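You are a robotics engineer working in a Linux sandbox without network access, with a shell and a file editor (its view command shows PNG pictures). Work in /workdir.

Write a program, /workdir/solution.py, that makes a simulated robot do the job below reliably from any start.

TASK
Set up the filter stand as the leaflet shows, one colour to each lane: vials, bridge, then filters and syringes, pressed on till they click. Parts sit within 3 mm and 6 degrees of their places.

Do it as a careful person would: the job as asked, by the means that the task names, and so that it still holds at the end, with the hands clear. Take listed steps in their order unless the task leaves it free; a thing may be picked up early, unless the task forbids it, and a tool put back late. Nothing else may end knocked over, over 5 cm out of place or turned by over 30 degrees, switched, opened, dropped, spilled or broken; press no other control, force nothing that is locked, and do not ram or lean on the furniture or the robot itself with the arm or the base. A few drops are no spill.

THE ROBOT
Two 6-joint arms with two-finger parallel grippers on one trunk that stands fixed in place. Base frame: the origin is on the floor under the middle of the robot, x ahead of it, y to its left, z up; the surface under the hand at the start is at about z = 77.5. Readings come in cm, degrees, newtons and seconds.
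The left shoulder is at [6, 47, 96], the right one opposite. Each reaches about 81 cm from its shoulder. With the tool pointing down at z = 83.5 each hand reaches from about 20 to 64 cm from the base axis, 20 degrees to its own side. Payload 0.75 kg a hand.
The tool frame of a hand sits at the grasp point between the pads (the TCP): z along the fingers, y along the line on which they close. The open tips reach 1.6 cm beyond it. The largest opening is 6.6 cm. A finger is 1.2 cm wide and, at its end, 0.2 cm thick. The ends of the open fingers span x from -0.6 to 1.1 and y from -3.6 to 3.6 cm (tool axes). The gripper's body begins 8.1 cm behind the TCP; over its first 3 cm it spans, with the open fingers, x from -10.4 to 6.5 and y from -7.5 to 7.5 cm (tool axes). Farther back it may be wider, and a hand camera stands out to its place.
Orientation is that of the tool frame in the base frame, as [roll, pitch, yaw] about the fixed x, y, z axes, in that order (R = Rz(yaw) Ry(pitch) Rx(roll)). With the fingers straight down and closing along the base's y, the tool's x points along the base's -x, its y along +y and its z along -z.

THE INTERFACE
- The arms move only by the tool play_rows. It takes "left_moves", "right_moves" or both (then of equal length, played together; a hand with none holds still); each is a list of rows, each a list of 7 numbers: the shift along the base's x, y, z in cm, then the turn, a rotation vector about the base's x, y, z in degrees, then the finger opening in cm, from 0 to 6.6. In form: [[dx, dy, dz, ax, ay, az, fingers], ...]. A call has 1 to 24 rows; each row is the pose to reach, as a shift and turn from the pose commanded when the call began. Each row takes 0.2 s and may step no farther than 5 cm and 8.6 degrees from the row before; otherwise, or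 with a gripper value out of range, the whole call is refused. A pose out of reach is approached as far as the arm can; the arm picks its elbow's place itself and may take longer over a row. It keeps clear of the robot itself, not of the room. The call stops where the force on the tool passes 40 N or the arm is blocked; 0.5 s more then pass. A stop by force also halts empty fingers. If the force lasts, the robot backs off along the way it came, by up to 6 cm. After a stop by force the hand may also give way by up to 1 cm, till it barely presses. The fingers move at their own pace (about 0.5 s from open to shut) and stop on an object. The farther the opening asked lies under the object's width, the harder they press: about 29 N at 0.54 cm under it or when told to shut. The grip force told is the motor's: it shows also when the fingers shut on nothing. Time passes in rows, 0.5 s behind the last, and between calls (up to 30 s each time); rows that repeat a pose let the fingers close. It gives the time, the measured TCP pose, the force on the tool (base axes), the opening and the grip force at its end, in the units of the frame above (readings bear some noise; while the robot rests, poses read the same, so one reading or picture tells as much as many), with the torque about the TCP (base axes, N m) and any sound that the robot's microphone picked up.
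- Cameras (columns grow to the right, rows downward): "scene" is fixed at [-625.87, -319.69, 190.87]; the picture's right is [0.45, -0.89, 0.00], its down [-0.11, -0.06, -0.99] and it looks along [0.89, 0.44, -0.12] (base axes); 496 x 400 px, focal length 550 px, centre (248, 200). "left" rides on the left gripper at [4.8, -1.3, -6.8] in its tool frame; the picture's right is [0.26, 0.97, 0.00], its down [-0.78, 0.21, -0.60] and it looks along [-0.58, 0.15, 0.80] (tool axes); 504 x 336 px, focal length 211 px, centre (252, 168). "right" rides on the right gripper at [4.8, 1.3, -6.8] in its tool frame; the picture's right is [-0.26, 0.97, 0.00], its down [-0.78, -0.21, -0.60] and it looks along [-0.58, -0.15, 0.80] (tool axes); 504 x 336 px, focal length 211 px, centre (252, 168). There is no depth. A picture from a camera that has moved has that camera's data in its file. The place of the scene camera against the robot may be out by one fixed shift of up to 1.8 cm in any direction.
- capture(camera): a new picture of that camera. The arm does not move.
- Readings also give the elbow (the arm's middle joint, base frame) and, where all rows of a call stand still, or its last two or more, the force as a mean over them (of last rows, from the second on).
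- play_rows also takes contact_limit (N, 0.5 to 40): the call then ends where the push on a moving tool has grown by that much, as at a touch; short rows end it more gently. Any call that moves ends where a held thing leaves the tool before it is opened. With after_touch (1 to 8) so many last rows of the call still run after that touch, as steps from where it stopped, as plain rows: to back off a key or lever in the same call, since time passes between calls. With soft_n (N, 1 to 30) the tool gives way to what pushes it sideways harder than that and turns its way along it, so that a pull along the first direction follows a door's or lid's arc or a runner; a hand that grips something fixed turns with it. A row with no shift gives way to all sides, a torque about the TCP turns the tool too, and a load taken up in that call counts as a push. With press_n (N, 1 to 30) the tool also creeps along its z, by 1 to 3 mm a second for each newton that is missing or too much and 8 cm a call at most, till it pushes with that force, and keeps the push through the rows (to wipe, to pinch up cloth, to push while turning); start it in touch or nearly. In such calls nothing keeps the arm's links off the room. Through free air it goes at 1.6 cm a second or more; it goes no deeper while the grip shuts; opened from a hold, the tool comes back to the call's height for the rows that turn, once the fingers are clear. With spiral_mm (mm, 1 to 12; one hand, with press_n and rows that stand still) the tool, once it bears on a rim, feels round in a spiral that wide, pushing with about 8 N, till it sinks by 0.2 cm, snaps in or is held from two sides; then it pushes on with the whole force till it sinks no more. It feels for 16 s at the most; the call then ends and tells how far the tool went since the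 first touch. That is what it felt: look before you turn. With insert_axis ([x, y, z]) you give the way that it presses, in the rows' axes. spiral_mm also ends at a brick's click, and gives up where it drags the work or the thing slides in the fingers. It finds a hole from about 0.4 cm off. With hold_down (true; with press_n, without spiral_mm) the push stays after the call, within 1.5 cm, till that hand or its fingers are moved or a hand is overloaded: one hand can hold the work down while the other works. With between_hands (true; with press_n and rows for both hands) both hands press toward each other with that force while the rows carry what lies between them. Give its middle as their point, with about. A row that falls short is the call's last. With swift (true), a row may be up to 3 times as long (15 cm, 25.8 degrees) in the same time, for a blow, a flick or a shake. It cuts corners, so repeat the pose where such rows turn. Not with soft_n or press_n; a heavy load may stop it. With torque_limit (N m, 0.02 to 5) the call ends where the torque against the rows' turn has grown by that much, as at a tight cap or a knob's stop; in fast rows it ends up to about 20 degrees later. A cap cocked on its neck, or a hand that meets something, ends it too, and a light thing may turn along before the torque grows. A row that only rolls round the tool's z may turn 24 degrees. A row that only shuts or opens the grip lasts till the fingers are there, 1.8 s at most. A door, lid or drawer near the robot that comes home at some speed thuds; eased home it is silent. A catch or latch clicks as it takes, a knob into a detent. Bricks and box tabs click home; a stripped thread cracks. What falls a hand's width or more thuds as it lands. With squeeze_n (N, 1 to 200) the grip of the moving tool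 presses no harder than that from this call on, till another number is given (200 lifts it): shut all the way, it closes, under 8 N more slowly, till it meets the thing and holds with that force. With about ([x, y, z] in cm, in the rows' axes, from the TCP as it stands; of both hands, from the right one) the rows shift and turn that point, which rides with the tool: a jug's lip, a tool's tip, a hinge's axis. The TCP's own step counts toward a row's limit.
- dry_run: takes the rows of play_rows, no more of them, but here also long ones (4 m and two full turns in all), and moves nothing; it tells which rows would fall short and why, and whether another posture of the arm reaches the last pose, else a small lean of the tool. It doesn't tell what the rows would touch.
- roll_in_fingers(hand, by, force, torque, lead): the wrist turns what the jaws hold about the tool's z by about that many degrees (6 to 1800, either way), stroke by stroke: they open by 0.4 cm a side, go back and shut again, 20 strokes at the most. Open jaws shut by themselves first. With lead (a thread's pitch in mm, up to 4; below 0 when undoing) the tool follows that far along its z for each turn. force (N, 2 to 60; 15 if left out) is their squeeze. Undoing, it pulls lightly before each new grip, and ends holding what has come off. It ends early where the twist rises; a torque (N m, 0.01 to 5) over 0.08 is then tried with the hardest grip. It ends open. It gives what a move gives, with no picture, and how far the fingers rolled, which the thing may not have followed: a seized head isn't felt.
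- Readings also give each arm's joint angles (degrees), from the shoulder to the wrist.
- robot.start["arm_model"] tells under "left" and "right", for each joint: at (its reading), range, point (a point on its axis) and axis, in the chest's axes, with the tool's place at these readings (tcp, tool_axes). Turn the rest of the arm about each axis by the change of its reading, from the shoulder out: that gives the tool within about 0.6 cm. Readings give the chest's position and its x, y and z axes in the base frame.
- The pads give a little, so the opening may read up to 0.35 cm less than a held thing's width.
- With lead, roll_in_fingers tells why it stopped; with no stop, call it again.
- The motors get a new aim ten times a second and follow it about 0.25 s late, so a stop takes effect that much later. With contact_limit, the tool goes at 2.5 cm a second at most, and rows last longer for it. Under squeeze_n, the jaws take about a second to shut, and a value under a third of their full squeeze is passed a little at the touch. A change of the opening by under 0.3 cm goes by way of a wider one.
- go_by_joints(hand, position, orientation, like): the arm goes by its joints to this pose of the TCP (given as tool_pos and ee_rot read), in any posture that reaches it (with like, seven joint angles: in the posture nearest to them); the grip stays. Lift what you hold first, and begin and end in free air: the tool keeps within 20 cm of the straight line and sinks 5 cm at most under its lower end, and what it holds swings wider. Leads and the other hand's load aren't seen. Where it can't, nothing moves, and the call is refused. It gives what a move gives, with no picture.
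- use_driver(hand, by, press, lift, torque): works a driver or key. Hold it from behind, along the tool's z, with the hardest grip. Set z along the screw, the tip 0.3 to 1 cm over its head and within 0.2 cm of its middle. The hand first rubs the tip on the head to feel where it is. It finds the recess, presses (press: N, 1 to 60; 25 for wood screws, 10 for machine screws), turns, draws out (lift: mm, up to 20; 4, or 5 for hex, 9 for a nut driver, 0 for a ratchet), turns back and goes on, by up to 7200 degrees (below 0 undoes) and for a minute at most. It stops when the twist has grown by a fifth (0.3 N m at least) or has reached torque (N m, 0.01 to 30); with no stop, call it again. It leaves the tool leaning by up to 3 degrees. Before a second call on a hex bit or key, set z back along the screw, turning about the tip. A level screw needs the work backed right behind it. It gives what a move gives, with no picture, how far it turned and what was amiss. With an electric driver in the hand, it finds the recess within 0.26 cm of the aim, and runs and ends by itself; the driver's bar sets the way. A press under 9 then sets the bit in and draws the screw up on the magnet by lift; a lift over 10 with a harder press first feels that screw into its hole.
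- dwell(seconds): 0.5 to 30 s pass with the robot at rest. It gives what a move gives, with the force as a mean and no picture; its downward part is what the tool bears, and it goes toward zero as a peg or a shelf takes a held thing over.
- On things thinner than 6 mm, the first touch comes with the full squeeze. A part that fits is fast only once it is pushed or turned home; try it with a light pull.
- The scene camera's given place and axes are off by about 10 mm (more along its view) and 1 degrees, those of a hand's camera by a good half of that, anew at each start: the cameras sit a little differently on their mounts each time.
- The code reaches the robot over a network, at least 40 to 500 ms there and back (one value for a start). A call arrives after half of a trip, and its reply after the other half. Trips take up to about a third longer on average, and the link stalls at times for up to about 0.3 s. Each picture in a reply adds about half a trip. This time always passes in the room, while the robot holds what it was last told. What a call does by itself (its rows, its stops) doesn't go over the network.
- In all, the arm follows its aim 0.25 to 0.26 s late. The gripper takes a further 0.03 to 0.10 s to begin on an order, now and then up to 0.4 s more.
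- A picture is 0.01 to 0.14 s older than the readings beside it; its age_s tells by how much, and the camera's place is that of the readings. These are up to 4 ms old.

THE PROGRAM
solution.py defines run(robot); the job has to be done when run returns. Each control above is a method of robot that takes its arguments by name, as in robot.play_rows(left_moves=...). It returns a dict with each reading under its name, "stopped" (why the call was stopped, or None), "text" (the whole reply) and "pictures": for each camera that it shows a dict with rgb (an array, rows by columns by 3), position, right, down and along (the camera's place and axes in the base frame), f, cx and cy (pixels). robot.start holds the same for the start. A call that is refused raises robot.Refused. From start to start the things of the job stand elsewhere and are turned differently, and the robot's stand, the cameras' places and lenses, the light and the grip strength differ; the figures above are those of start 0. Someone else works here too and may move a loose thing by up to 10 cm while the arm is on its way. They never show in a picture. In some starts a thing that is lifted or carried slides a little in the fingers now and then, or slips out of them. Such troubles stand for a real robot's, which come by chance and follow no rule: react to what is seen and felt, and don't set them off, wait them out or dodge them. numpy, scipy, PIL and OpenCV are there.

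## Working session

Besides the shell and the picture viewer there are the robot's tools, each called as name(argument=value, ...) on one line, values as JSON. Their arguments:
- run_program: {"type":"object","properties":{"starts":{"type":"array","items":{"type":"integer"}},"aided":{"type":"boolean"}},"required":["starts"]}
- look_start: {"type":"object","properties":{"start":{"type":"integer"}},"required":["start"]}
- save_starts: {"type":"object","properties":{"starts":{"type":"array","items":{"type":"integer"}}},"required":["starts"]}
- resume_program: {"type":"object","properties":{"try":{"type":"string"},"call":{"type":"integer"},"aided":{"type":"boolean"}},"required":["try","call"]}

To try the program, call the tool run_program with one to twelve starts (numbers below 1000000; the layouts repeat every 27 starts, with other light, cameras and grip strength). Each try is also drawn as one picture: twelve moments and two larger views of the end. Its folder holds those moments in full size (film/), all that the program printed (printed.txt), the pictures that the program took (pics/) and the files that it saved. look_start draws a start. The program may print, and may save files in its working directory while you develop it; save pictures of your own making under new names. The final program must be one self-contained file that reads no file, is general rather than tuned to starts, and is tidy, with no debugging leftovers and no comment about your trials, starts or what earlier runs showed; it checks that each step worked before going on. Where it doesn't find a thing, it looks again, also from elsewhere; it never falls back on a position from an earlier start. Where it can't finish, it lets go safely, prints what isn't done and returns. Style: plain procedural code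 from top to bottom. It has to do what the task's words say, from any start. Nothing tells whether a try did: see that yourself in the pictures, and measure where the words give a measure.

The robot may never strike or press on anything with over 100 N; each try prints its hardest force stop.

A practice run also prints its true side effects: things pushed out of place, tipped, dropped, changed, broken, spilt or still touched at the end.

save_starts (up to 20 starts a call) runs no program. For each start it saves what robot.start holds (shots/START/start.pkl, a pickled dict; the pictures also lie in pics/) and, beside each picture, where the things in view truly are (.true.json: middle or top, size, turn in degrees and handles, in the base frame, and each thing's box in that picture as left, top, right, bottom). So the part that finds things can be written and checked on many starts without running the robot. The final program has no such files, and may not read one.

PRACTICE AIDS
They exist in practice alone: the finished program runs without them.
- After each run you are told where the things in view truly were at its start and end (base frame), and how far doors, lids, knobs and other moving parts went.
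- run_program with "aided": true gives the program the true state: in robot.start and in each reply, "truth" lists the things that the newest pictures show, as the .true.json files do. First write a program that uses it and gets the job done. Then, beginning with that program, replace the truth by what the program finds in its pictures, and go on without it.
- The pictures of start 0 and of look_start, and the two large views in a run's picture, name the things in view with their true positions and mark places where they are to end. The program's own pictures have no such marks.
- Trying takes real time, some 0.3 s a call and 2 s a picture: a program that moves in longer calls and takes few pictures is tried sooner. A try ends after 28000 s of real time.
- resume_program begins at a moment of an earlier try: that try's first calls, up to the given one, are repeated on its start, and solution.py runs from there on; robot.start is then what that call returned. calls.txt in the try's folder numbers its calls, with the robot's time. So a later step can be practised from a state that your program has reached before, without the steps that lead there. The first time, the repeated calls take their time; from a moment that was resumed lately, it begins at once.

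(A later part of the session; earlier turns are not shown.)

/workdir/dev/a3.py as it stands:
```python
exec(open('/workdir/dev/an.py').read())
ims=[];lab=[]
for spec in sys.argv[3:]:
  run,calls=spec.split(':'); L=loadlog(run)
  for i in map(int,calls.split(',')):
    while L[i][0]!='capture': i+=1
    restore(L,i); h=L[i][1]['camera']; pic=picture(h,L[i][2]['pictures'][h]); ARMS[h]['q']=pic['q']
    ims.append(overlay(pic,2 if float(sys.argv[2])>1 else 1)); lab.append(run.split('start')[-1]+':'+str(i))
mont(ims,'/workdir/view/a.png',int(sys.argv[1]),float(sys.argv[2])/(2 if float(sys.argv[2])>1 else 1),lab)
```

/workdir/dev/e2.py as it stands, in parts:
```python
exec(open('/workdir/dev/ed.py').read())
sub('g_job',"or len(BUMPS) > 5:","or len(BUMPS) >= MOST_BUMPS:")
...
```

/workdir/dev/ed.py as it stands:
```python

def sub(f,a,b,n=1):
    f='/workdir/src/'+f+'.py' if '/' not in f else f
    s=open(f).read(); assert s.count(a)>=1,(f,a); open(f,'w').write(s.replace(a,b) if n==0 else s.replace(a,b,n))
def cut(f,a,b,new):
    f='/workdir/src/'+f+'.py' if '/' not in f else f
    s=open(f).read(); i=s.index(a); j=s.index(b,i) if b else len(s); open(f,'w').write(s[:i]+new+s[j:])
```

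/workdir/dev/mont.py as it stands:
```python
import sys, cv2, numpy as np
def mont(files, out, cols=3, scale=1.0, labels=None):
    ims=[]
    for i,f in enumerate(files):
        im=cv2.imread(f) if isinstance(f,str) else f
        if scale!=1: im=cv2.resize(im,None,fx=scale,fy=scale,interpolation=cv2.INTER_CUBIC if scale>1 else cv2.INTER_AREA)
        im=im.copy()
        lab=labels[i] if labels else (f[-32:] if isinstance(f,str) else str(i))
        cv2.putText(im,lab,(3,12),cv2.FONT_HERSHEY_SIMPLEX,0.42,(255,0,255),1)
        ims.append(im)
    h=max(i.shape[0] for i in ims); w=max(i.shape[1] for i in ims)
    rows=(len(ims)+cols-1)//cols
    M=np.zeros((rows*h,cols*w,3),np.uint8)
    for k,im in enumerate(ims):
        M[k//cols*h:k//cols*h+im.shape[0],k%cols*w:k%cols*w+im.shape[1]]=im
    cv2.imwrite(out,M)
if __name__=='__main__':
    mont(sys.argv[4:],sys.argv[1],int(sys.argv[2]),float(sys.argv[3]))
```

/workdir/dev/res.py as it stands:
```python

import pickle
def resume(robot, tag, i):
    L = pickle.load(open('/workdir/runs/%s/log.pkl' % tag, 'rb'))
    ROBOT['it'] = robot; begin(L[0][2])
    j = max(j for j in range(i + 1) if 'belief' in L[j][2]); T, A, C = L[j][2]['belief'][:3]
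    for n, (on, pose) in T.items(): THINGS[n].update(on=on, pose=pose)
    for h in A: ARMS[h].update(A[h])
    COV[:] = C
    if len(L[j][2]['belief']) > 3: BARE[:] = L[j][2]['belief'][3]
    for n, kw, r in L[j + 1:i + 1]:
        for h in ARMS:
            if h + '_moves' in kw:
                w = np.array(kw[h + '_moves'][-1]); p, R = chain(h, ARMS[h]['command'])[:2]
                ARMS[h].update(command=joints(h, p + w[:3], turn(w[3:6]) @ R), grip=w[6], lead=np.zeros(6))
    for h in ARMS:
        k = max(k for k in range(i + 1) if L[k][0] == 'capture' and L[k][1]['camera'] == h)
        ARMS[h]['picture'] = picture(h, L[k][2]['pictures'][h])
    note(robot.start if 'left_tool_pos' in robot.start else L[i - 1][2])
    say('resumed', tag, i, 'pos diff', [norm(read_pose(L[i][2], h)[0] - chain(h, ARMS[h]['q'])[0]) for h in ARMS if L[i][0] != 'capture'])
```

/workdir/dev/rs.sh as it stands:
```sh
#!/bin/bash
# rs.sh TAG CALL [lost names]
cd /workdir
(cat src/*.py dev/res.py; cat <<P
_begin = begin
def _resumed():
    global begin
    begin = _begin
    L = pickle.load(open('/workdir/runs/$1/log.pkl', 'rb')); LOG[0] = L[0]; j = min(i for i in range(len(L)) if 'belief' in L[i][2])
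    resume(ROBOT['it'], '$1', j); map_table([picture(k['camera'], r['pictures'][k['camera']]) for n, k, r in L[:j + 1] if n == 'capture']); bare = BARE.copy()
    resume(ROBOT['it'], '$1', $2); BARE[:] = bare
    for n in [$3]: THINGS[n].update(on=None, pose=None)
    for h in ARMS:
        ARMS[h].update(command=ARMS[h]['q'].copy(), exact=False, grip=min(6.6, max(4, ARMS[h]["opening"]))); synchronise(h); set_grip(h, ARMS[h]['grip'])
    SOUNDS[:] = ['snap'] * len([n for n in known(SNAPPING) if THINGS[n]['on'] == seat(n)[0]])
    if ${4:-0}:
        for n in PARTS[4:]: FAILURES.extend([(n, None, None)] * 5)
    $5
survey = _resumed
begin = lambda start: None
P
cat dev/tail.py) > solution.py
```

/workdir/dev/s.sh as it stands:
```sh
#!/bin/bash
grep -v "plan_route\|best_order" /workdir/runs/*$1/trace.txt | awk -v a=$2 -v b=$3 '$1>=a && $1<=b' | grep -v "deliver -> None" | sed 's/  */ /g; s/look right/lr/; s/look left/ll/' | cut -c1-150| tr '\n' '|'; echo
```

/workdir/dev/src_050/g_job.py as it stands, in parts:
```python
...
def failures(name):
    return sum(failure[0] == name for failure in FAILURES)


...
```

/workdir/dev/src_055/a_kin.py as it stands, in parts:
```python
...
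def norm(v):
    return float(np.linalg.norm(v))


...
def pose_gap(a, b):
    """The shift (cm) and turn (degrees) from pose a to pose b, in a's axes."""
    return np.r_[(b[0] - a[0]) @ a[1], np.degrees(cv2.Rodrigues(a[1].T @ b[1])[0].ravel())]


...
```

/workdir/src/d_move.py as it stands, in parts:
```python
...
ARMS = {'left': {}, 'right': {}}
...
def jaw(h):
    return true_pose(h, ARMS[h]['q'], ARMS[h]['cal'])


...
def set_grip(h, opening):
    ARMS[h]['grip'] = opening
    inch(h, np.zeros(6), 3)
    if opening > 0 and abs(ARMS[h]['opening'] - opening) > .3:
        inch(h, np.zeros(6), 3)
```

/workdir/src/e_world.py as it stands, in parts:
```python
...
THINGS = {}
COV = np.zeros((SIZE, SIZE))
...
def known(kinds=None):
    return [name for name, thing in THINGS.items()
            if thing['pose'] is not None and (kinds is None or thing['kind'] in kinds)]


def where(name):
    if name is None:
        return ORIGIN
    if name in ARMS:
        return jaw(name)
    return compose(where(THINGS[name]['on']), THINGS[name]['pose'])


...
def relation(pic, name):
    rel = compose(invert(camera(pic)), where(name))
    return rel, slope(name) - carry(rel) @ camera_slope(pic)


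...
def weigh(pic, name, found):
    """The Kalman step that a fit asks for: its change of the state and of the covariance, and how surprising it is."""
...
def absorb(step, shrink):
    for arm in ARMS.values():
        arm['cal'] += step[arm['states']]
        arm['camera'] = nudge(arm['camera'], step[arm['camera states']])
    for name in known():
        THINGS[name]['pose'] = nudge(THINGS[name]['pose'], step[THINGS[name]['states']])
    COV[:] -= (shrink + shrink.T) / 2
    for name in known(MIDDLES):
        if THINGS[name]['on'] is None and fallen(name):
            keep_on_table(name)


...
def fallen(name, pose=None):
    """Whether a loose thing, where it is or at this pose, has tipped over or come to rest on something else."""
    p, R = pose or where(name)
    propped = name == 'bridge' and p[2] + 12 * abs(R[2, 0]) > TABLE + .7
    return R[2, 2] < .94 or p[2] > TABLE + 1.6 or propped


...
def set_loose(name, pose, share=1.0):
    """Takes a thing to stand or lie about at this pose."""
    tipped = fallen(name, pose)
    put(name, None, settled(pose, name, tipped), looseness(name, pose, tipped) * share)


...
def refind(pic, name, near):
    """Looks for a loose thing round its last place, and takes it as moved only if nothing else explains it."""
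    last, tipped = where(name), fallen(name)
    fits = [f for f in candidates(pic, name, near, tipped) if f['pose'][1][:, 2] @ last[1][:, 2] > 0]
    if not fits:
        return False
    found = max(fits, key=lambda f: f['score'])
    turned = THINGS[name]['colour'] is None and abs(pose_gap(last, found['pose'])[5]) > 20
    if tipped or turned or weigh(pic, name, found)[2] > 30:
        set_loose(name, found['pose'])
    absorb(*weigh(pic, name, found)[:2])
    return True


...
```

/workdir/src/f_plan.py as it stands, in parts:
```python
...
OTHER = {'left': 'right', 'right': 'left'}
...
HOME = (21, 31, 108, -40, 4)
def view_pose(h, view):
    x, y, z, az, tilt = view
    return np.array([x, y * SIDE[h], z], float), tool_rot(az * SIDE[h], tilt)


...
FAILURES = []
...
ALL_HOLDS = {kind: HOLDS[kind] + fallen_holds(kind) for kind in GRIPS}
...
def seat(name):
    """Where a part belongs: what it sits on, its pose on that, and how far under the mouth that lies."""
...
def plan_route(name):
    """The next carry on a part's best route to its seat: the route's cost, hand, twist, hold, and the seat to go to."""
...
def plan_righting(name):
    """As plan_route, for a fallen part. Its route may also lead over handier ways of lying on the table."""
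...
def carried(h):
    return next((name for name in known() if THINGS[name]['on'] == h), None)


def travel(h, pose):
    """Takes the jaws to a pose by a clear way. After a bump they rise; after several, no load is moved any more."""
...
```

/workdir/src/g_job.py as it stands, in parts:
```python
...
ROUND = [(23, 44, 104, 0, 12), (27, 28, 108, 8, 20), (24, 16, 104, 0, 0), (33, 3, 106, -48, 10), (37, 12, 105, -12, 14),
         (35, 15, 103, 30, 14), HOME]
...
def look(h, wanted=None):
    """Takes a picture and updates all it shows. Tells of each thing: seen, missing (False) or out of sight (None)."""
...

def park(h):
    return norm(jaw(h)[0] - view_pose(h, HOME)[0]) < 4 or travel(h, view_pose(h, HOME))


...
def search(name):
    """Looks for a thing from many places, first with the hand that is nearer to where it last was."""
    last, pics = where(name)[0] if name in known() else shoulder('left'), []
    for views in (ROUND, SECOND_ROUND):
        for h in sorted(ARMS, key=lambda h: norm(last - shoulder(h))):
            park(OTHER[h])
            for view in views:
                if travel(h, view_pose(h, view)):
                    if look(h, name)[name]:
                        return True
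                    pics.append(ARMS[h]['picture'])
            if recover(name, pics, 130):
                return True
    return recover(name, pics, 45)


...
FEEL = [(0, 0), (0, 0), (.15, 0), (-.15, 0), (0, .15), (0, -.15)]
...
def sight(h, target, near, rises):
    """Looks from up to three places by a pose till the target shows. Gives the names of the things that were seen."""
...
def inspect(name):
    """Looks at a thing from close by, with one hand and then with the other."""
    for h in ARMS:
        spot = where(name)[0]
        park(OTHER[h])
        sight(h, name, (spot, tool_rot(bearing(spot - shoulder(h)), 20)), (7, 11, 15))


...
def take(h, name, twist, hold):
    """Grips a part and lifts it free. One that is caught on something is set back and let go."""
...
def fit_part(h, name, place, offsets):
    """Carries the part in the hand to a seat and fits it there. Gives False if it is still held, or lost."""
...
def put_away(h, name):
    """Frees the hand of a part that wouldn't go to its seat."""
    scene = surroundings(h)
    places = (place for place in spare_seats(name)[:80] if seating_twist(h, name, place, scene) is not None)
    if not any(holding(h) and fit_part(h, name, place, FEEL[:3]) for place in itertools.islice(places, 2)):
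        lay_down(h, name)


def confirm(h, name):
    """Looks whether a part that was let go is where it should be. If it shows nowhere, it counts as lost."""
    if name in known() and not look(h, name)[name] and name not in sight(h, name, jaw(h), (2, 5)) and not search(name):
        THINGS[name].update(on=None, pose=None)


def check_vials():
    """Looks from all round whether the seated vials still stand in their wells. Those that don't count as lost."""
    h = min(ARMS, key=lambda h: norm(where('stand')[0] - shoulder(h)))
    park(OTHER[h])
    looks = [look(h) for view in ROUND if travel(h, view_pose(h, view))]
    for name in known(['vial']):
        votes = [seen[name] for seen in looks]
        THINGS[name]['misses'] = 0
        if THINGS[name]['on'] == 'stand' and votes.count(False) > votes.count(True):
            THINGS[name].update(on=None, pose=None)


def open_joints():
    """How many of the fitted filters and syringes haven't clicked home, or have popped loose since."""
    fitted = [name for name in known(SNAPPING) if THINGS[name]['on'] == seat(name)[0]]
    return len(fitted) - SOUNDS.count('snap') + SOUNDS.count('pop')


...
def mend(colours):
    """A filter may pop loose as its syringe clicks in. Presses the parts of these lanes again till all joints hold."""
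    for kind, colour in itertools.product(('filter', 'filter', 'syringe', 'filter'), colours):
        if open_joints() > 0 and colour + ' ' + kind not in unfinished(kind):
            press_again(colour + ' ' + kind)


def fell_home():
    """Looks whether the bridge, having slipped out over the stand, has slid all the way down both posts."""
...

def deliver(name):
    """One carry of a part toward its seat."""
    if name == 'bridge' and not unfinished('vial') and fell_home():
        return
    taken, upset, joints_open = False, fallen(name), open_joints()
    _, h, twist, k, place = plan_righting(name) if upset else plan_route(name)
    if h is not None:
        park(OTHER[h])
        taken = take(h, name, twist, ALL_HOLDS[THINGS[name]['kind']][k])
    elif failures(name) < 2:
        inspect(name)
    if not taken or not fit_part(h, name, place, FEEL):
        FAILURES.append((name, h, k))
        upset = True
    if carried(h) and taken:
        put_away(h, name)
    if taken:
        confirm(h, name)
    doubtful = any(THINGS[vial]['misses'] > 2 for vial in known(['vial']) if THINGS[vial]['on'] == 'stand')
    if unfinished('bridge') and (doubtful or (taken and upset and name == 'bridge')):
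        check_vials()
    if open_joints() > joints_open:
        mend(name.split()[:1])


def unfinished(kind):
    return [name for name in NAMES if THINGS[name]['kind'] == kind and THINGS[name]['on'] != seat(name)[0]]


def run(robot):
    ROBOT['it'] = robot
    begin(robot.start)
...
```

```bash
cd /workdir && for s in 245 248 253; do echo == $s; awk '/DROP/{f=1} f' runs/056_start$s/trace.txt | grep -v "deliver -> None" | sed 's/  */ /g; s/look right/lr/; s/look left/ll/' | cut -c1-130 | tr '\n' '|'; echo; done; grep -H "DROP" runs/056*/trace.txt | cut -c6-; grep -H "plan .* bridge" runs/056*/trace.txt | cut -c10-
```

```text
== 245
150 DROP 2.5 [ 0.21 -6.89 4.69 -0.11 1.76 0.08]|151 !! play_rows None thud |152 travel FAILED left [56.32 5.38 92.15]|152 fit_part -> False|152 put_away left bridge|152 lay_down left bridge -> None|154 put_away -> None|157 ll -> |159 ll -> rv yv|161 ll -> s rv|163 ll -> s rv yv bv gs bs|165 ll -> s rv yv gf gs|167 ll -> s rv yv gv bv|169 ll -> |170 search bridge|171 ll bridge -> |173 ll bridge -> rv yv|175 ll bridge -> s rv|177 ll bridge -> s rv yv bv gs bs|179 ll bridge -> s rv yv gf gs|181 ll bridge -> s rv yv gv bv|183 ll bridge -> |184 search -> True|184 deliver bridge|185 ll bridge -> s b rv yv gv bv|188 lr bridge -> s b rv yv gv bv|189 deliver bridge -> None|189 deliver bridge -> None|189 deliver bridge -> None|
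== 248

== 253
168 DROP 2.5 [-1.77 -3.05 5.77 1.04 -0.63 -0.49]|169 !! play_rows None thud |170 travel FAILED left [45.36 27.01 92.26]|170 fit_part -> False|170 put_away left bridge|170 lay_down left bridge -> None|172 put_away -> None|174 ll -> s rv! yv gv! bv!|176 ll -> s rv yv gv bv! gf gs|178 ll -> s yv gv! bv! rf yf gf bf fb|180 ll -> s! gv bv! rf yf gf bf rs ys gs bs fb sb|182 ll -> s! rv yv gv bv rf yf gf bf rs ys gs bs fb sb|184 ll -> s! rv yv! gv bv! gs sb|186 ll -> s rv! yv! gv! bv|187 search blue vial|188 ll blue vial -> s rv! yv gv|190 ll blue vial -> s rv yv gv gf gs|192 ll blue vial -> s yv gv! rf yf gf bf fb|194 ll blue vial -> s! gv rf yf gf bf rs ys gs bs fb sb|196 ll blue vial -> s! rv yv gv rf yf gf bf rs ys gs bs fb sb|198 ll blue vial -> s! rv yv gv gs sb|200 ll blue vial -> s rv! yv! gv!|201 search -> True|201 deliver blue vial|201 plan left blue vial at [43.21 24.6 80.38] tilt 5 az -91|201 take left blue vial|202 ll blue vial -> s! gv bv rf yf gf bf gs fb sb|203 take -> False|203 deliver blue vial|204 ll blue vial -> s! yv! gv! bv! rf gf bf fb|206 ll blue vial -> s gv bv! rf yf bf gs fb|208 ll blue vial -> s! yv! gv bv rf gf bf fb|211 ll -> s yv gv bv|213 ll -> s rv yv gv bv gf gs|215 ll -> s yv gv bv rf yf bf fb|217 ll -> s gv bv rf yf gf bf rs ys gs bs fb sb|219 ll -> s! rv yv gv bv rf yf gf bf rs ys gs bs fb sb|221 ll -> s! rv yv gv bv gs sb|223 ll -> s rv! yv gv! bv|224 deliver blue vial|224 plan left blue vial at [44.36 17.63 79.79] tilt 9 az 94|224 take left blue vial|226 ll blue vial -> s! yv gv bv!|228 ll blue vial -> s! gv bv|229 take -> False|229 deliver blue vial -> None|229 deliver blue vial -> None|
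056_start243/trace.txt:152 DROP 0.6 [-1.1  -0.49  6.46 -0.51 -0.03  0.41]
056_start244/trace.txt:180 DROP 0.0 [ 0.02  0.11  4.55  0.48  0.15 -0.  ]
056_start245/trace.txt:150 DROP 2.5 [ 0.21 -6.89  4.69 -0.11  1.76  0.08]
056_start246/trace.txt:165 DROP 0.0 [-0.09  0.17  4.93  0.29 -0.04 -0.21]
056_start247/trace.txt:142 DROP 2.5 [ 0.51 -3.42  5.7  -0.33  0.12 -4.01]
056_start249/trace.txt:151 DROP 0.6 [ 0.43 -0.02  5.46  3.56  0.28  0.52]
056_start250/trace.txt:188 DROP 0.6 [-0.32 -0.27  5.32 -0.13  0.4   0.17]
056_start251/trace.txt:171 DROP 2.5 [ 1.85  1.93  5.64  0.13 -0.11 -0.92]
056_start252/trace.txt:152 DROP 0.6 [1.05 0.49 5.56 0.62 0.09 0.13]
056_start253/trace.txt:168 DROP 2.5 [-1.77 -3.05  5.77  1.04 -0.63 -0.49]
056_start254/trace.txt:144 DROP 0.6 [ 0.52 -0.14  4.78  0.38 -0.04  0.48]
start243/trace.txt:138   plan left bridge at [27.05 21.46 77.48] tilt 28 az -80
start243/trace.txt:186   plan left bridge at [59.38  6.33 80.7 ] tilt 19 az -74
start243/trace.txt:216   plan left bridge at [39.13 30.76 79.12] tilt 46 az 70
start243/trace.txt:248   plan left bridge at [34.04 31.91 77.5 ] tilt 20 az 79
start244/trace.txt:147   plan left bridge at [41.13 -3.18 77.53] tilt 20 az -88
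start244/trace.txt:167   plan right bridge at [36.   14.11 77.51] tilt 38 az -100
start245/trace.txt:136   plan left bridge at [34.38 16.48 77.49] tilt 28 az -90
start246/trace.txt:149   plan left bridge at [29.13 36.72 77.49] tilt 5 az 104
start247/trace.txt:129   plan left bridge at [37.48  0.09 77.5 ] tilt 20 az -88
start247/trace.txt:175   plan left bridge at [54.01  9.83 79.4 ] tilt 16 az 9
start247/trace.txt:206   plan left bridge at [37.93  1.89 77.52] tilt 20 az -60
start247/trace.txt:247   plan left bridge at [37.57  1.79 77.5 ] tilt 20 az -63
start248/trace.txt:143   plan right bridge at [32.57 -7.33 77.48] tilt 20 az 90
start248/trace.txt:147   plan right bridge at [32.57 -7.33 77.48] tilt 20 az 90
start248/trace.txt:153   plan right bridge at [32.56 -7.33 77.48] tilt 28 az 90
start248/trace.txt:161   plan right bridge at [32.55 -7.33 77.47] tilt 12 az -90
start248/trace.txt:174   plan right bridge at [32.52 -7.32 77.47] tilt 28 az 90
start249/trace.txt:141   plan left bridge at [43.11 16.5  77.5 ] tilt 20 az -95
start249/trace.txt:201   plan left bridge at [58.27 18.54 86.77] tilt 23 az -22
start249/trace.txt:235   plan left bridge at [40.04 26.1  77.5 ] tilt 28 az 100
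start250/trace.txt:154   plan right bridge at [40.63 -0.4  77.48] tilt 20 az 90
start250/trace.txt:173   plan left bridge at [45.94 -8.   77.51] tilt 28 az -40
start250/trace.txt:221   plan left bridge at [62.86  9.01 78.18] tilt 36 az -60
start250/trace.txt:258   plan left bridge at [38.19 26.07 77.51] tilt 20 az -120
start251/trace.txt:157   plan right bridge at [ 28.52 -12.66  77.51] tilt 20 az -72
start251/trace.txt:204   plan right bridge at [ 59.28 -13.87  80.7 ] tilt 10 az 166
start251/trace.txt:236   plan right bridge at [32.75  5.41 79.16] tilt 25 az 170
start251/trace.txt:343   plan left bridge at [ 35.58 -10.67  80.18] tilt 35 az 54
start251/trace.txt:377   plan right bridge at [38.07 -5.99 77.51] tilt 12 az 100
start252/trace.txt:138   plan left bridge at [31.99 20.23 77.49] tilt 20 az 74
start252/trace.txt:185   plan left bridge at [62.46 22.05 79.15] tilt 15 az -179
start252/trace.txt:228   plan left bridge at [62.64 22.27 79.12] tilt 15 az -179
start252/trace.txt:265   plan left bridge at [38.89 37.22 79.09] tilt 45 az -70
start252/trace.txt:298   plan left bridge at [30.09 45.98 77.48] tilt 20 az 100
start253/trace.txt:152   plan left bridge at [31.67 16.11 77.51] tilt 5 az -87
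start254/trace.txt:132   plan right bridge at [ 32.02 -11.64  77.45] tilt 20 az 70
start254/trace.txt:177   plan right bridge at [55.42 -7.03 86.81] tilt 28 az 79
start254/trace.txt:210   plan right bridge at [30.05  1.91 77.47] tilt 28 az 100
```

```bash
cd /workdir && awk '$1>=140' runs/056_start248/trace.txt | sed 's/  */ /g; s/look right/lr/; s/look left/ll/' | cut -c1-130; python3 dev/an.py 056_start248 143-187 2>&1 | cut -c1-150
```

```text
140 set_down -> True
142 fit_part -> True
142 lr blue vial -> s b yv gv bv
143 deliver -> None
143 deliver bridge
143 plan right bridge at [32.57 -7.33 77.48] tilt 20 az 90
143 take right bridge
144 lr bridge -> s b gv bv
146 lr bridge -> s b! gv bv
147 take -> False
147 deliver -> None
147 deliver bridge
147 plan right bridge at [32.57 -7.33 77.48] tilt 20 az 90
147 take right bridge
148 lr bridge -> s b! gv bv
150 lr bridge -> s b bv
152 lr bridge -> s b! bv
153 take -> False
153 deliver -> None
153 deliver bridge
153 plan right bridge at [32.56 -7.33 77.48] tilt 28 az 90
153 take right bridge
154 lr bridge -> s b! yv gv bv
156 lr bridge -> s b! rv gv bv
158 lr bridge -> s b gv bv
160 lr bridge -> s b! gv bv
161 take -> False
161 deliver -> None
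161 deliver bridge
161 plan right bridge at [32.55 -7.33 77.47] tilt 12 az -90
161 take right bridge
163 lr bridge -> s b gv bv rf gf bf fb
165 lr bridge -> s b bv rf gf fb
167 lr bridge -> b
174 take -> False
174 deliver -> None
174 deliver bridge
174 plan right bridge at [32.52 -7.32 77.47] tilt 28 az 90
174 take right bridge
176 lr bridge -> s b! yv gv
178 lr bridge -> s b! yv gv bv
180 lr bridge -> s b! gv bv
181 search bridge
182 lr bridge -> b! bv rf yf bf rs ys bs fb sb
184 lr bridge -> s rv yv gv bv rf yf gf bf rs ys gs bs fb sb
186 lr bridge -> s b bv yf gf gs bs fb sb
187 search -> True
187 take -> False
187 deliver -> None
143 capture
144 r 12 dq [0. 0. 0. 0. 0. 0.] F [8. 8. -3.] op 5.25 
145 capture
146 r 4 dq [-0.39 2.44 2.9 1.8 -5.07 -2.49] F [0. 2. 5.] op 5.25 
147 capture
148 r 4 dq [-2.6 -6.01 2.84 0.03 4.1 -1.98] F [6. 8. -4.] op 5.25 
149 capture
150 r 4 dq [0.57 -6.67 9.89 0.45 -3.21 -0.56] F [8. 8. -3.] op 5.25 
151 capture
152 r 5 dq [-0.57 9.33 -7.43 0.65 -1.93 -1.13] F [-7. -6. 2.] op 5.25 
153 capture
154 r 5 dq [0.27 -1.35 -1.84 9.31 -1.24 -5.96] F [0. -0. -6.] op 5.25 
155 capture
156 r 4 dq [-6.19 -0.35 0.63 2.06 2.55 -7.25] F [3. 5. -4.] op 5.25 
157 capture
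158 r 5 dq [6.5 -6.32 9.58 -0.03 -5.74 4.15] F [8. 8. -3.] op 5.25 
159 capture
160 r 5 dq [-0.57 9.4 -7.47 1.36 -1.6 -1.74] F [-7. -6. 3.] op 5.25 
161 capture
162 r 24 dq [ 2.94 1.45 -9.39 -13.84 12.68 122.53] F [-6. -9. -0.] op 5.25 
163 r 18 dq [2.04 0.75 -5.7 -9.37 7.78 81.61] F [-6. -10. -0.] op 5.25 
164 capture
165 r 4 dq [-0.2 2.29 2.84 0.1 -4.82 -0.49] F [1. 1. 5.] op 5.25 
166 capture
167 r 10 dq [0.65 7.27 0.52 1.41 -7.19 -1.19] F [-6. -9. 4.] op 5.25 
168 capture
169 r 3 dq [0.01 -0.01 -0.48 -0.17 -0.28 -0.01] F [-1. -4. -0.] op 5.25 
170 r 3 dq [-0.02 0.19 0.01 -0.13 -0.14 0.26] F [-4. -5. 3.] op 5.25 
171 r 2 dq [0.02 0.21 -0.04 -0.08 0.04 0.06] F [-2. -3. 4.] op 5.25 
172 r 4 dq [0.01 -0.01 0.05 -0.11 -0.11 0.09] F [3. 3. -0.] op 0.00 
173 r 4 dq [0.01 0.01 -0.02 0.13 0.09 -0.19] F [3. 3. -0.] op 5.14 
174 r 7 dq [-0.69 -7.17 -0.68 -1.12 7.72 1.32] F [1. 0. -7.] op 5.14 
175 r 24 dq [ -1.13 -2.61 3.01 10.89 -6.4 -117.75] F [7. 10. -3.] op 5.14 
176 r 17 dq [-0.76 -1.5 1.59 7.29 -3.85 -76.46] F [7. 10. -3.] op 5.14 
177 capture
178 r 4 dq [0.81 -6.62 10.2 1.37 -3.32 -2.08] F [7. 8. -2.] op 5.14 
179 capture
180 r 5 dq [-6.7 6.05 -9.48 0.69 5.31 -5.74] F [-8. -7. 1.] op 5.14 
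181 capture
182 r 22 dq [-30.13 -63.8 28.63 -32.48 40.92 78.4 ] F [6. 2. 3.] op 5.14 
183 capture
184 r 9 dq [40.78 23.46 -21.02 -14.7 0.07 49.58] F [-3. -7. -6.] op 5.14 
185 capture
186 r 6 dq [ 4.88 20.95 -16.36 17.88 3.98 -3.66] F [-4. -9. -4.] op 5.14 
187 capture
```

```bash
cd /workdir && grep -n "def overlay" -A22 dev/lib.py | head -50; sed -i "s/for name in known():/for name in [n for n in known() if n!='monitor']:/" dev/lib.py; python3 dev/a3.py 3 1 056_start248:145,147,151,164,166,168,177,183,187 2>&1 | tail -3
```

```text
14:def overlay(pic,s=2,names=None):
15-    im=cv2.resize(cv2.cvtColor((255*(pic['img'].clip(0,255)/255.)**.8).astype(np.uint8),cv2.COLOR_RGB2BGR),None,fx=s,fy=s,interpolation=cv2.INTER_CUBIC)
16-    items=[(finger_outline(pic.get('op',ARMS[pic['hand']]['opening'])),invert(ARMS[pic['hand']]['camera']))]
17-    for name in names or known():
18-        rel=relation(pic,name)[0]; items.append((viewer(pic,name)(rel),rel))
19-    for E,rel in items:
20-        for p in project(E[0]@rel[1].T+rel[0],pic['lens']):
21-            if np.abs(p).max()<2000: cv2.circle(im,(int((p[0]+.5)*s),int((p[1]+.5)*s)),1 if s>1 else 0,(255,0,255),-1)
22-    return cv2.rotate(im,cv2.ROTATE_180)
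    a, b, z, hole = (BLOCKS[kind][key] for key in ('length', 'width', 'top', 'hole'))
                     ~~~~~~^^^^^^
KeyError: 'monitor'
```

```bash
cd /workdir && sed -i "s/for name in names or known():/for name in names or [n for n in known() if n!='monitor']:/" dev/lib.py; python3 dev/a3.py 3 1 056_start248:145,147,151,164,166,168,177,183,187 2>&1 | tail -3
```

```text
(no output)
```

View /workdir/view/a.png

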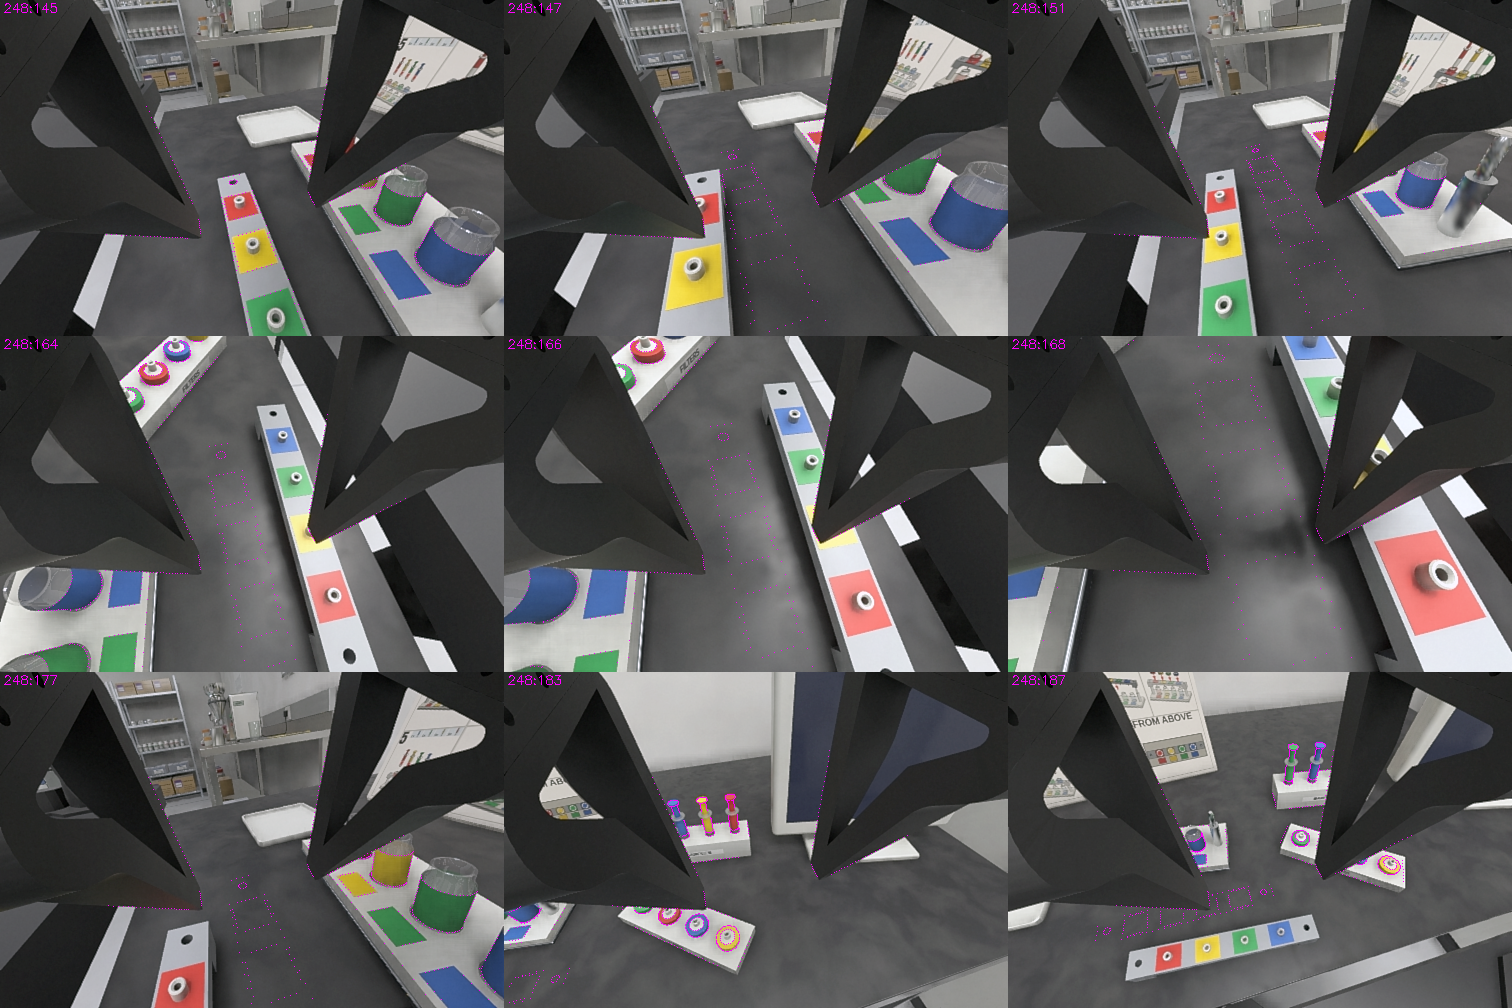

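```bash
cd /workdir && python3 dev/a3.py 3 1 056_start253:175,177,181,183,185,187 056_start245:186,189,176 2>&1 | tail -3; sed -n 1,93p src/c_fit.py
```

```text
# ---------------------------------------------------------------- fitting shapes to pictures

EDGE_BIAS, FAINTEST = .15, 3.5


def project(Y, lens):
    return Y[:, :2] / np.maximum(Y[:, 2:], .3) * lens[0] + lens[1:]


def in_picture(u, depth, margin=4):
    return (depth > 1) & (u[:, 0] > margin) & (u[:, 0] < 503 - margin) & (u[:, 1] > margin) & (u[:, 1] < 335 - margin)


def edge_normals(edges, t, R, lens):
    P, T, I = (v @ R.T for v in edges[:3])
    P = P + t
    u = project(P, lens)
    along, inward = project(P + .01 * T, lens) - u, project(P + .01 * I, lens) - u
    n = np.c_[along[:, 1], -along[:, 0]]
    n /= np.linalg.norm(n, axis=1, keepdims=True) + 1e-12
    return P, u, n * -np.sign((n * inward).sum(1))[:, None]


def step_across(plane, u, n):
    """By how much a one-channel picture is higher at u + n than at u - n."""
    ahead, behind = (cv2.remap(plane, at.astype(np.float32), None, cv2.INTER_LINEAR, borderMode=cv2.BORDER_REPLICATE)
                     for at in (u + n, u - n))
    return ahead - behind


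def peak(values, weights):
    """Where each row has its weighted maximum, between the samples, and how high that is."""
    j = np.argmax((values * weights)[:, 1:-1], 1) + 1
    k = np.arange(len(j))
    a, b, c = values[k, j - 1], values[k, j], values[k, j + 1]
    height = np.where((b >= a) & (b >= c) & (weights[k, j] > 0), b, 0)
    return j + np.clip(.5 * (a - c) / np.minimum(a - 2 * b + c, -1e-6), -1, 1), height


def edge_offsets(img, u, n, channel, width):
    """How far out along each normal the feature's edge lies (px), by its colour and by its light, and its strength."""
    s = np.arange(-width - 3, width + 3.01, .5)
    at = (u[:, None] + n[:, None] * s[None, :, None]).astype(np.float32)
    across = np.c_[-n[:, 1], n[:, 0]].astype(np.float32)
    profile = sum(cv2.remap(img, at[..., 0] + k * across[:, :1], at[..., 1] + k * across[:, 1:], cv2.INTER_CUBIC,
                            borderMode=cv2.BORDER_REPLICATE) for k in (-.7, 0, .7)) / 3
    coded, linear = (v[:, :-4] + 2 * v[:, 1:-3] - 2 * v[:, 3:-1] - v[:, 4:] for v in (profile / 4, profile ** 2))
    s = s[2:-2]
    drop = np.einsum('nsk,nk->ns', coded, CHANNELS[channel]) + .25 * (channel < BRIGHT)[:, None] * abs(coded.mean(2))
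    inside = np.argmax(profile[:, :-4] @ CHANNELS[:BRIGHT].T, 2)
    allowed = (abs(s) <= width + .01) & ((inside == channel[:, None]) | (channel >= BRIGHT)[:, None])
    j, strength = peak(drop, np.exp(-.5 * (s / (width + .5)) ** 2) * allowed)
    near = abs(np.arange(len(s)) - j[:, None]) <= 2.5
    step = (linear * near[..., None]).sum(1)
    exact, height = peak(np.einsum('nsk,nk->ns', linear, step), near)
    return s[0] + .5 * j, s[0] + .5 * np.where(height > 0, exact, j), strength


def edge_slopes(edges, rel, lens):
    """Where edge samples show, their outward normals, and how far a nudge of the pose moves them out (px)."""
    P, u, n = edge_normals(edges, *rel, lens)
    z = np.maximum(P[:, 2:], .3)
    g = (np.c_[n, -(n * P[:, :2]).sum(1, keepdims=True) / z] * lens[0] / z) @ rel[1]
    return u, n, np.c_[g, np.radians(np.cross(edges[0], g))], in_picture(u, P[:, 2])


def fit(pic, edges_at, rel, cov, width, prior=None):
    """Moves the pose rel (thing in camera) till the edges lie on the picture's. Gives None if too little shows."""
    prior = rel if prior is None else prior
    firm = np.linalg.inv(cov)
    widths = np.r_[np.geomspace(width, 1.5, int(2.5 + 2.5 * np.log(width))), 1.5]
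    for step, width in enumerate(widths):
        if step in (0, len(widths) // 2):
            edges = edges_at(rel)
            if len(edges[0]) < 12:
                return None
        u, n, J, seen = edge_slopes(edges, rel, pic['lens'])
        rough, off, strength = edge_offsets(pic['img'], u, n, edges[3], width)
        w = (seen & (strength > FAINTEST)) / (1 + (off / (.3 * width)) ** 2) ** 2 / max(.45, .3 * width) ** 2
        J = np.c_[J, edges[3][:, None] == np.arange(len(CHANNELS))]
        A, b = J.T @ (J * w[:, None]), J.T @ (w * off)
        bias = A[:6, 6:] / (np.diag(A)[6:] + EDGE_BIAS ** -2)
        info, pull = A[:6, :6] - bias @ A[6:, :6], b[:6] - bias @ b[6:]
        last = rel
        rel = nudge(rel, np.linalg.solve(info + firm, pull - firm @ pose_gap(prior, rel)))
    if seen.sum() < 12:
        return None
    good = seen & (strength > FAINTEST) & (abs(rough) < max(1, .05 * pic['lens'][0] / norm(rel[0])))
    tinted = seen & (edges[3] < BRIGHT)
    return dict(rel=rel, at=last, info=info, pull=pull, count=int(good.sum()), share=good.sum() / seen.sum(),
                tinted=int(tinted.sum()), match=good[tinted if tinted.sum() > 8 else seen].mean())
```

View /workdir/view/a.png

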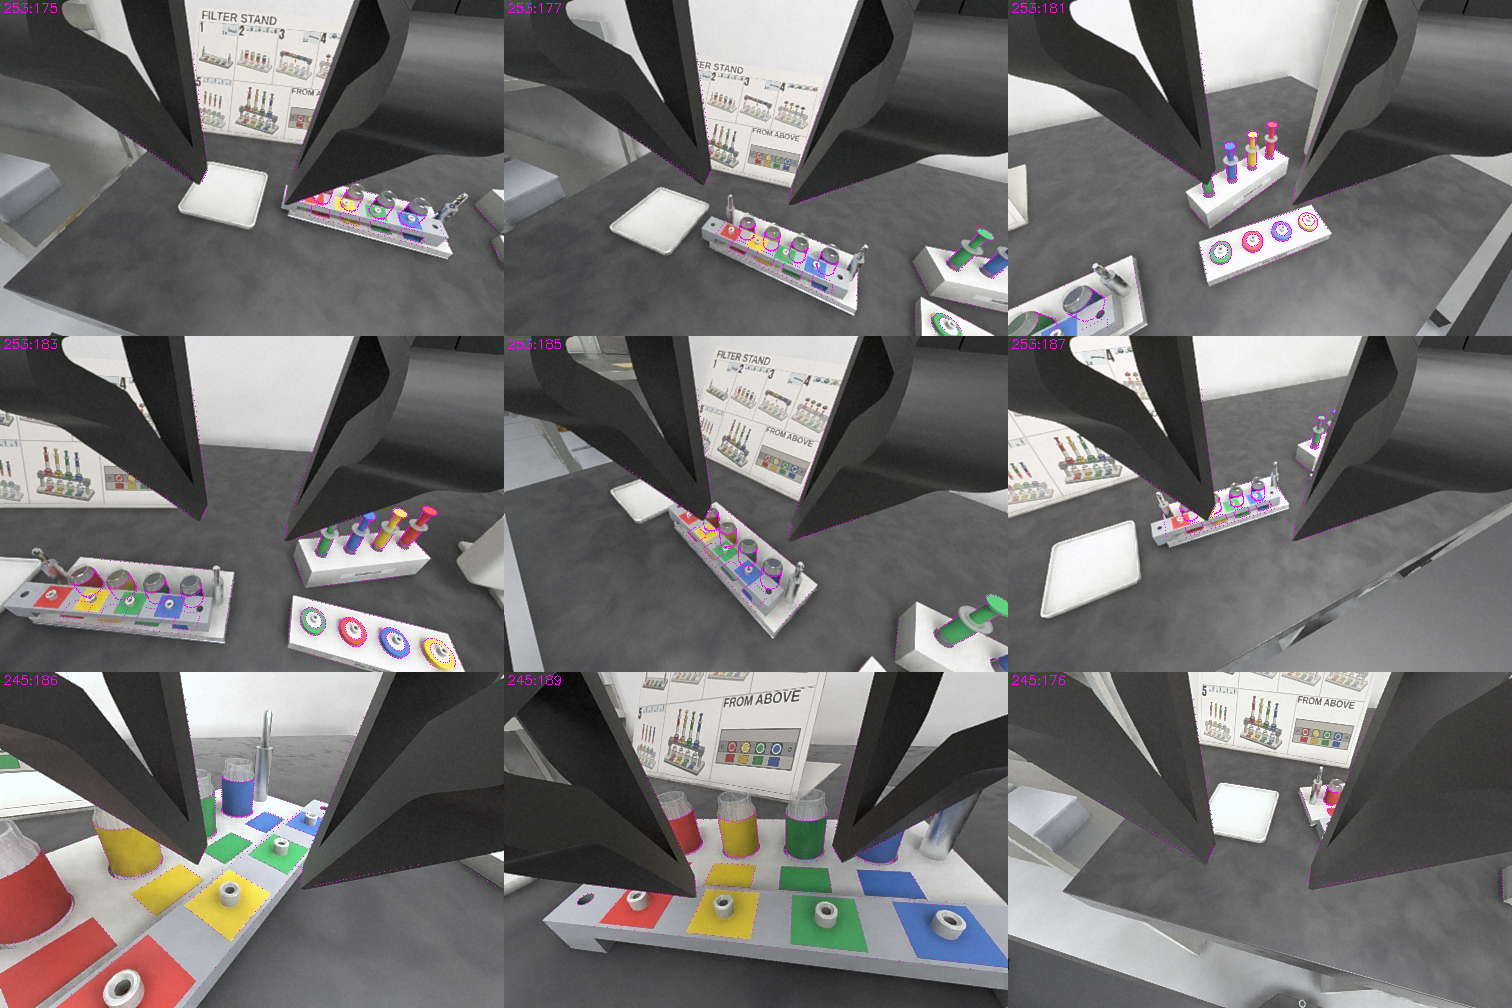

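```bash
cd /workdir && cat > dev/e3.py <<'E'
exec(open('/workdir/dev/ed.py').read())
sub('e_world','''    turned = THINGS[name]['colour'] is None and abs(pose_gap(last, found['pose'])[5]) > 20
    if tipped or turned or weigh(pic, name, found)[2] > 30:
''','''    gap, H = pose_gap(last, found['pose']), relation(pic, name)[1]
    shifted = norm(gap[:2]) > .6 + 3 * np.sqrt(np.trace(H[:2] @ COV @ H[:2].T))
    turned = THINGS[name]['colour'] is None and abs(gap[5]) > 4 + 3 * np.sqrt(H[5] @ COV @ H[5])
    if tipped or shifted or turned or weigh(pic, name, found)[2] > 30:
''')
sub('g_job','''def park(h):
    return norm(jaw(h)[0] - view_pose(h, HOME)[0]) < 4 or travel(h, view_pose(h, HOME))
''','''def overlook(h, view):
    """Goes to a place high over the table. There empty fingers open wide, so that they hide little."""
    arrived = travel(h, view_pose(h, view))
    if arrived and not carried(h) and ARMS[h]['opening'] < 6:
        set_grip(h, 6.6)
    return arrived


def park(h):
    return norm(jaw(h)[0] - view_pose(h, HOME)[0]) < 4 or travel(h, view_pose(h, HOME))
''')
sub('g_job','''                if travel(h, view_pose(h, view)):
                    if look(h, name)[name]:''','''                if overlook(h, view):
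                    if look(h, name)[name]:''')
sub('g_job','''looks = [look(h) for view in ROUND if travel(h, view_pose(h, view))]''','''looks = [look(h) for view in ROUND if overlook(h, view)]''')
cut('g_job','def confirm(h, name):','def check_vials','''def confirm(h, name):
    """Looks whether a part that was let go is where it should be. If it shows nowhere, it counts as lost."""
    shown = name in known() and (look(h, name)[name] or name in sight(h, name, jaw(h), (2, 5)))
    if not shown and not search(name):
        THINGS[name].update(on=None, pose=None)


def find_anew(name):
    """Searches for a loose part as if its place weren't known, and keeps that place only if it shows nowhere else."""
    last = where(name)
    THINGS[name]['pose'] = None
    if not search(name):
        set_loose(name, last, .2)


''')
cut('g_job','def deliver(name):','def unfinished','''def deliver(name):
    """One carry of a part toward its seat."""
    if name == 'bridge' and not unfinished('vial') and fell_home():
        return
    taken, upset, joints_open = False, fallen(name), open_joints()
    _, h, twist, k, place = plan_righting(name) if upset else plan_route(name)
    if h is None and not upset and failures(name):
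        _, h, twist, k, place = plan_righting(name)
    if h is not None:
        park(OTHER[h])
        taken = take(h, name, twist, ALL_HOLDS[THINGS[name]['kind']][k])
    elif failures(name) < 2:
        inspect(name)
    if not taken or not fit_part(h, name, place, FEEL):
        FAILURES.append((name, h, k))
        upset = True
    if carried(h) and taken:
        put_away(h, name)
    if taken:
        confirm(h, name)
    elif failures(name) == 3 and THINGS[name]['on'] is None:
        find_anew(name)
    doubtful = any(THINGS[vial]['misses'] > 2 for vial in known(['vial']) if THINGS[vial]['on'] == 'stand')
    waiting = 'bridge' in known() and not fallen('bridge')
    if waiting and (doubtful or (taken and upset and name == 'bridge')):
        check_vials()
    if open_joints() > joints_open:
        mend(name.split()[:1])


''')
E
python3 dev/e3.py; sed -n '/^def run/,$p' src/g_job.py
```

```text
def run(robot):
    ROBOT['it'] = robot
    begin(robot.start)
    survey()
    for _ in range(45):
        step = [name for name in known(['bridge']) if THINGS[name]['on'] is None and fallen(name)]
        step = step or next(filter(None, map(unfinished, GRIPS)), [])
        names = [name for name in step if failures(name) < 5]
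        if not names or failures('stand') > 1 or len(BUMPS) >= MOST_BUMPS:
            break
        missing = [name for name in ['stand'] + names if name not in known()]
        if not missing:
            tipped = [name for name in names if fallen(name)]
            order = tipped + best_order([name for name in names if name not in tipped])
            deliver(min(order, key=lambda name: failures(name) // 2))
        elif not search(missing[0]):
            FAILURES.extend([(missing[0], None, None)] * 3)
    mend(COLOURS)
    for h in ARMS:
        park(h)
    left = [name for kind in GRIPS for name in unfinished(kind)] + ['a joint that popped loose'] * (open_joints() > 0)
    print('Not fitted: ' + ', '.join(left) if left else 'The filter stand is set up.')
```

```bash
cd /workdir && python3 - <<'E'
exec(open('/workdir/dev/ed.py').read())
sub('g_job',"if h is None and not upset and failures(name):","if h is None and not upset and failures(name) > 1:")
sub('g_job',"        missing = [name for name in ['stand'] + names if name not in known()]\n","        missing = [name for name in ['stand', 'bridge'] + names if name not in known() and failures(name) < 5]\n")
E
dev/rs.sh 056_start248 147 "" 1; sed -n 145,150p runs/056_start248/calls.txt | cut -c1-100
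```

```text
145 233.7 s capture
146 235.3 s play_rows
147 235.5 s capture
148 237.3 s play_rows
149 237.4 s capture
150 239.1 s play_rows
```

resume_program(try="056_start248", call=147, aided=true)

```text
start 248: the program ran to its end; ended at 293 s after 36 calls; force stops 0; side effects: none; picture: runs/057_start248/film.png
truly, at the start (base frame, cm): filter stand middle [45.5, -2.0, 82.5], turned -97.0 degrees; port bridge middle [32.3, -7.4, 79.3], turned -90.0 degrees; collecting vial middle [56.7, 24.0, 80.3], turned -174.0 degrees; collecting vial middle [34.7, 14.3, 80.3], turned -115.0 degrees; disc filter middle [37.8, -32.5, 79.9], turned -127.0 degrees; disc filter middle [31.6, -40.9, 79.9], turned -127.0 degrees; sample syringe middle [53.0, -40.7, 84.4], turned -97.0 degrees; disc filter middle [40.9, -28.4, 79.9], turned -127.0 degrees; sample syringe middle [54.3, -30.4, 84.4], turned -97.0 degrees; disc filter middle [34.7, -36.7, 79.9], turned -127.0 degrees; sample syringe middle [53.6, -35.5, 84.4], turned -97.0 degrees; filter block middle [36.2, -34.6, 78.5], turned -127.0 degrees; vial tray middle [44.0, 22.0, 78.1], turned -90.0 degrees; syringe block middle [53.3, -38.1, 79.9], turned -97.0 degrees; filter leaflet middle [76.2, 5.6, 90.8], turned -83.0 degrees; monitor middle [49.4, -71.6, 95.5], turned -102.0 degrees
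truly, at the end (base frame, cm): filter stand middle [45.5, -2.0, 82.5], turned -97.0 degrees; port bridge middle [45.5, -2.0, 86.4], turned -97.0 degrees; collecting vial middle [46.3, 5.4, 81.0], turned -140.0 degrees; collecting vial middle [45.8, 0.4, 81.0], turned -3.0 degrees; collecting vial middle [45.2, -4.6, 81.0], turned 69.0 degrees; collecting vial middle [44.5, -9.5, 81.0], turned -103.0 degrees; disc filter middle [37.8, -32.5, 79.9], turned -127.0 degrees; sample syringe middle [52.3, -45.8, 84.4], turned -97.0 degrees; disc filter middle [31.6, -40.9, 79.9], turned -127.0 degrees; disc filter middle [40.9, -28.4, 79.9], turned -127.0 degrees; disc filter middle [34.7, -36.7, 79.9], turned -127.0 degrees; sample syringe middle [53.6, -35.5, 84.4], turned -97.0 degrees; filter block middle [36.2, -34.6, 78.5], turned -127.0 degrees; vial tray middle [44.0, 22.0, 78.1], turned -90.0 degrees; syringe block middle [53.3, -38.1, 79.9], turned -97.0 degrees
Not fitted: red filter, yellow filter, green filter, blue filter, red syringe, yellow syringe, green syringe, blue syringe
calls 37 cpu 3 heard []
```

```bash
cd /workdir && dev/s.sh $(ls runs | tail -1) 0 200; dev/rs.sh 056_start245 158 "" 1
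```

```text
 0 survey| 0 resumed 056_start248 32 pos diff []| 0 resumed 056_start248 147 pos diff []| 4 survey -> | 4 deliver bridge| 4 plan right bridge at [32.57 -7.33 77.48] tilt 20 az 90| 4 take right bridge| 5 lr bridge -> s b! gv bv| 7 lr bridge| 8 put bridge [ 26.59 -11.76 77.5 ] was [32.57 -7.33 77.48]| 8 look -> s b gv bv| 8 take -> False| 8 deliver bridge| 8 plan right bridge at [ 26.58 -11.76 77.48] tilt 12 az -94| 8 take right bridge| 10 lr bridge -> b yf bf| 12 lr bridge -> b| 14 lr bridge -> b| 19 take -> True| 19 fit_part right bridge| 20 lr stand -> s b yv gv rf gf| 23 lr bridge -> b| 24 set_down right bridge 3.0| 24 lower right bridge 0.35 -> True| 31 set_down -> True| 33 fit_part -> True| 33 lr bridge -> s b rf yf gf bf fb|
```

resume_program(try="056_start245", call=158, aided=true)

```text
start 245: the program ran to its end; ended at 443 s after 71 calls; force stops 0; side effects: none; picture: runs/058_start245/film.png
truly, at the start (base frame, cm): filter stand middle [57.7, 2.1, 82.5], turned -68.0 degrees; port bridge middle [34.5, 16.3, 79.3], turned 90.0 degrees; collecting vial middle [45.2, 12.2, 80.3], turned 6.0 degrees; collecting vial middle [46.9, 40.3, 80.3], turned -107.0 degrees; collecting vial middle [65.5, 31.7, 80.3], turned 91.0 degrees; collecting vial middle [64.9, 19.7, 80.3], turned 113.0 degrees; disc filter middle [41.0, -26.7, 79.9], turned -108.0 degrees; sample syringe middle [59.4, -36.5, 84.4], turned -73.0 degrees; disc filter middle [37.7, -36.5, 79.9], turned -108.0 degrees; sample syringe middle [57.9, -31.5, 84.4], turned -73.0 degrees; disc filter middle [42.6, -21.7, 79.9], turned -108.0 degrees; sample syringe middle [54.9, -21.6, 84.4], turned -73.0 degrees; disc filter middle [39.4, -31.6, 79.9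], turned -108.0 degrees; sample syringe middle [56.4, -26.5, 84.4], turned -73.0 degrees; filter block middle [40.2, -29.1, 78.5], turned -108.0 degrees; vial tray middle [49.0, 27.0, 78.1], turned -90.0 degrees
truly, at the end (base frame, cm): filter stand middle [57.7, 2.1, 82.5], turned -68.0 degrees; port bridge middle [57.8, 2.1, 86.4], turned -68.0 degrees; collecting vial middle [58.7, -0.2, 81.0], turned 19.0 degrees; collecting vial middle [60.5, -4.8, 81.0], turned 150.0 degrees; disc filter middle [41.0, -26.7, 79.9], turned -108.0 degrees; disc filter middle [37.7, -36.5, 79.9], turned -108.0 degrees; disc filter middle [42.6, -21.7, 79.9], turned -108.0 degrees; sample syringe middle [54.9, -21.6, 84.4], turned -73.0 degrees; disc filter middle [39.4, -31.6, 79.9], turned -108.0 degrees; filter block middle [40.2, -29.1, 78.5], turned -108.0 degrees; vial tray middle [49.0, 27.0, 78.1], turned -90.0 degrees
Not fitted: red filter, yellow filter, green filter, blue filter, red syringe, yellow syringe, green syringe, blue syringe
calls 72 cpu 56 heard []
```

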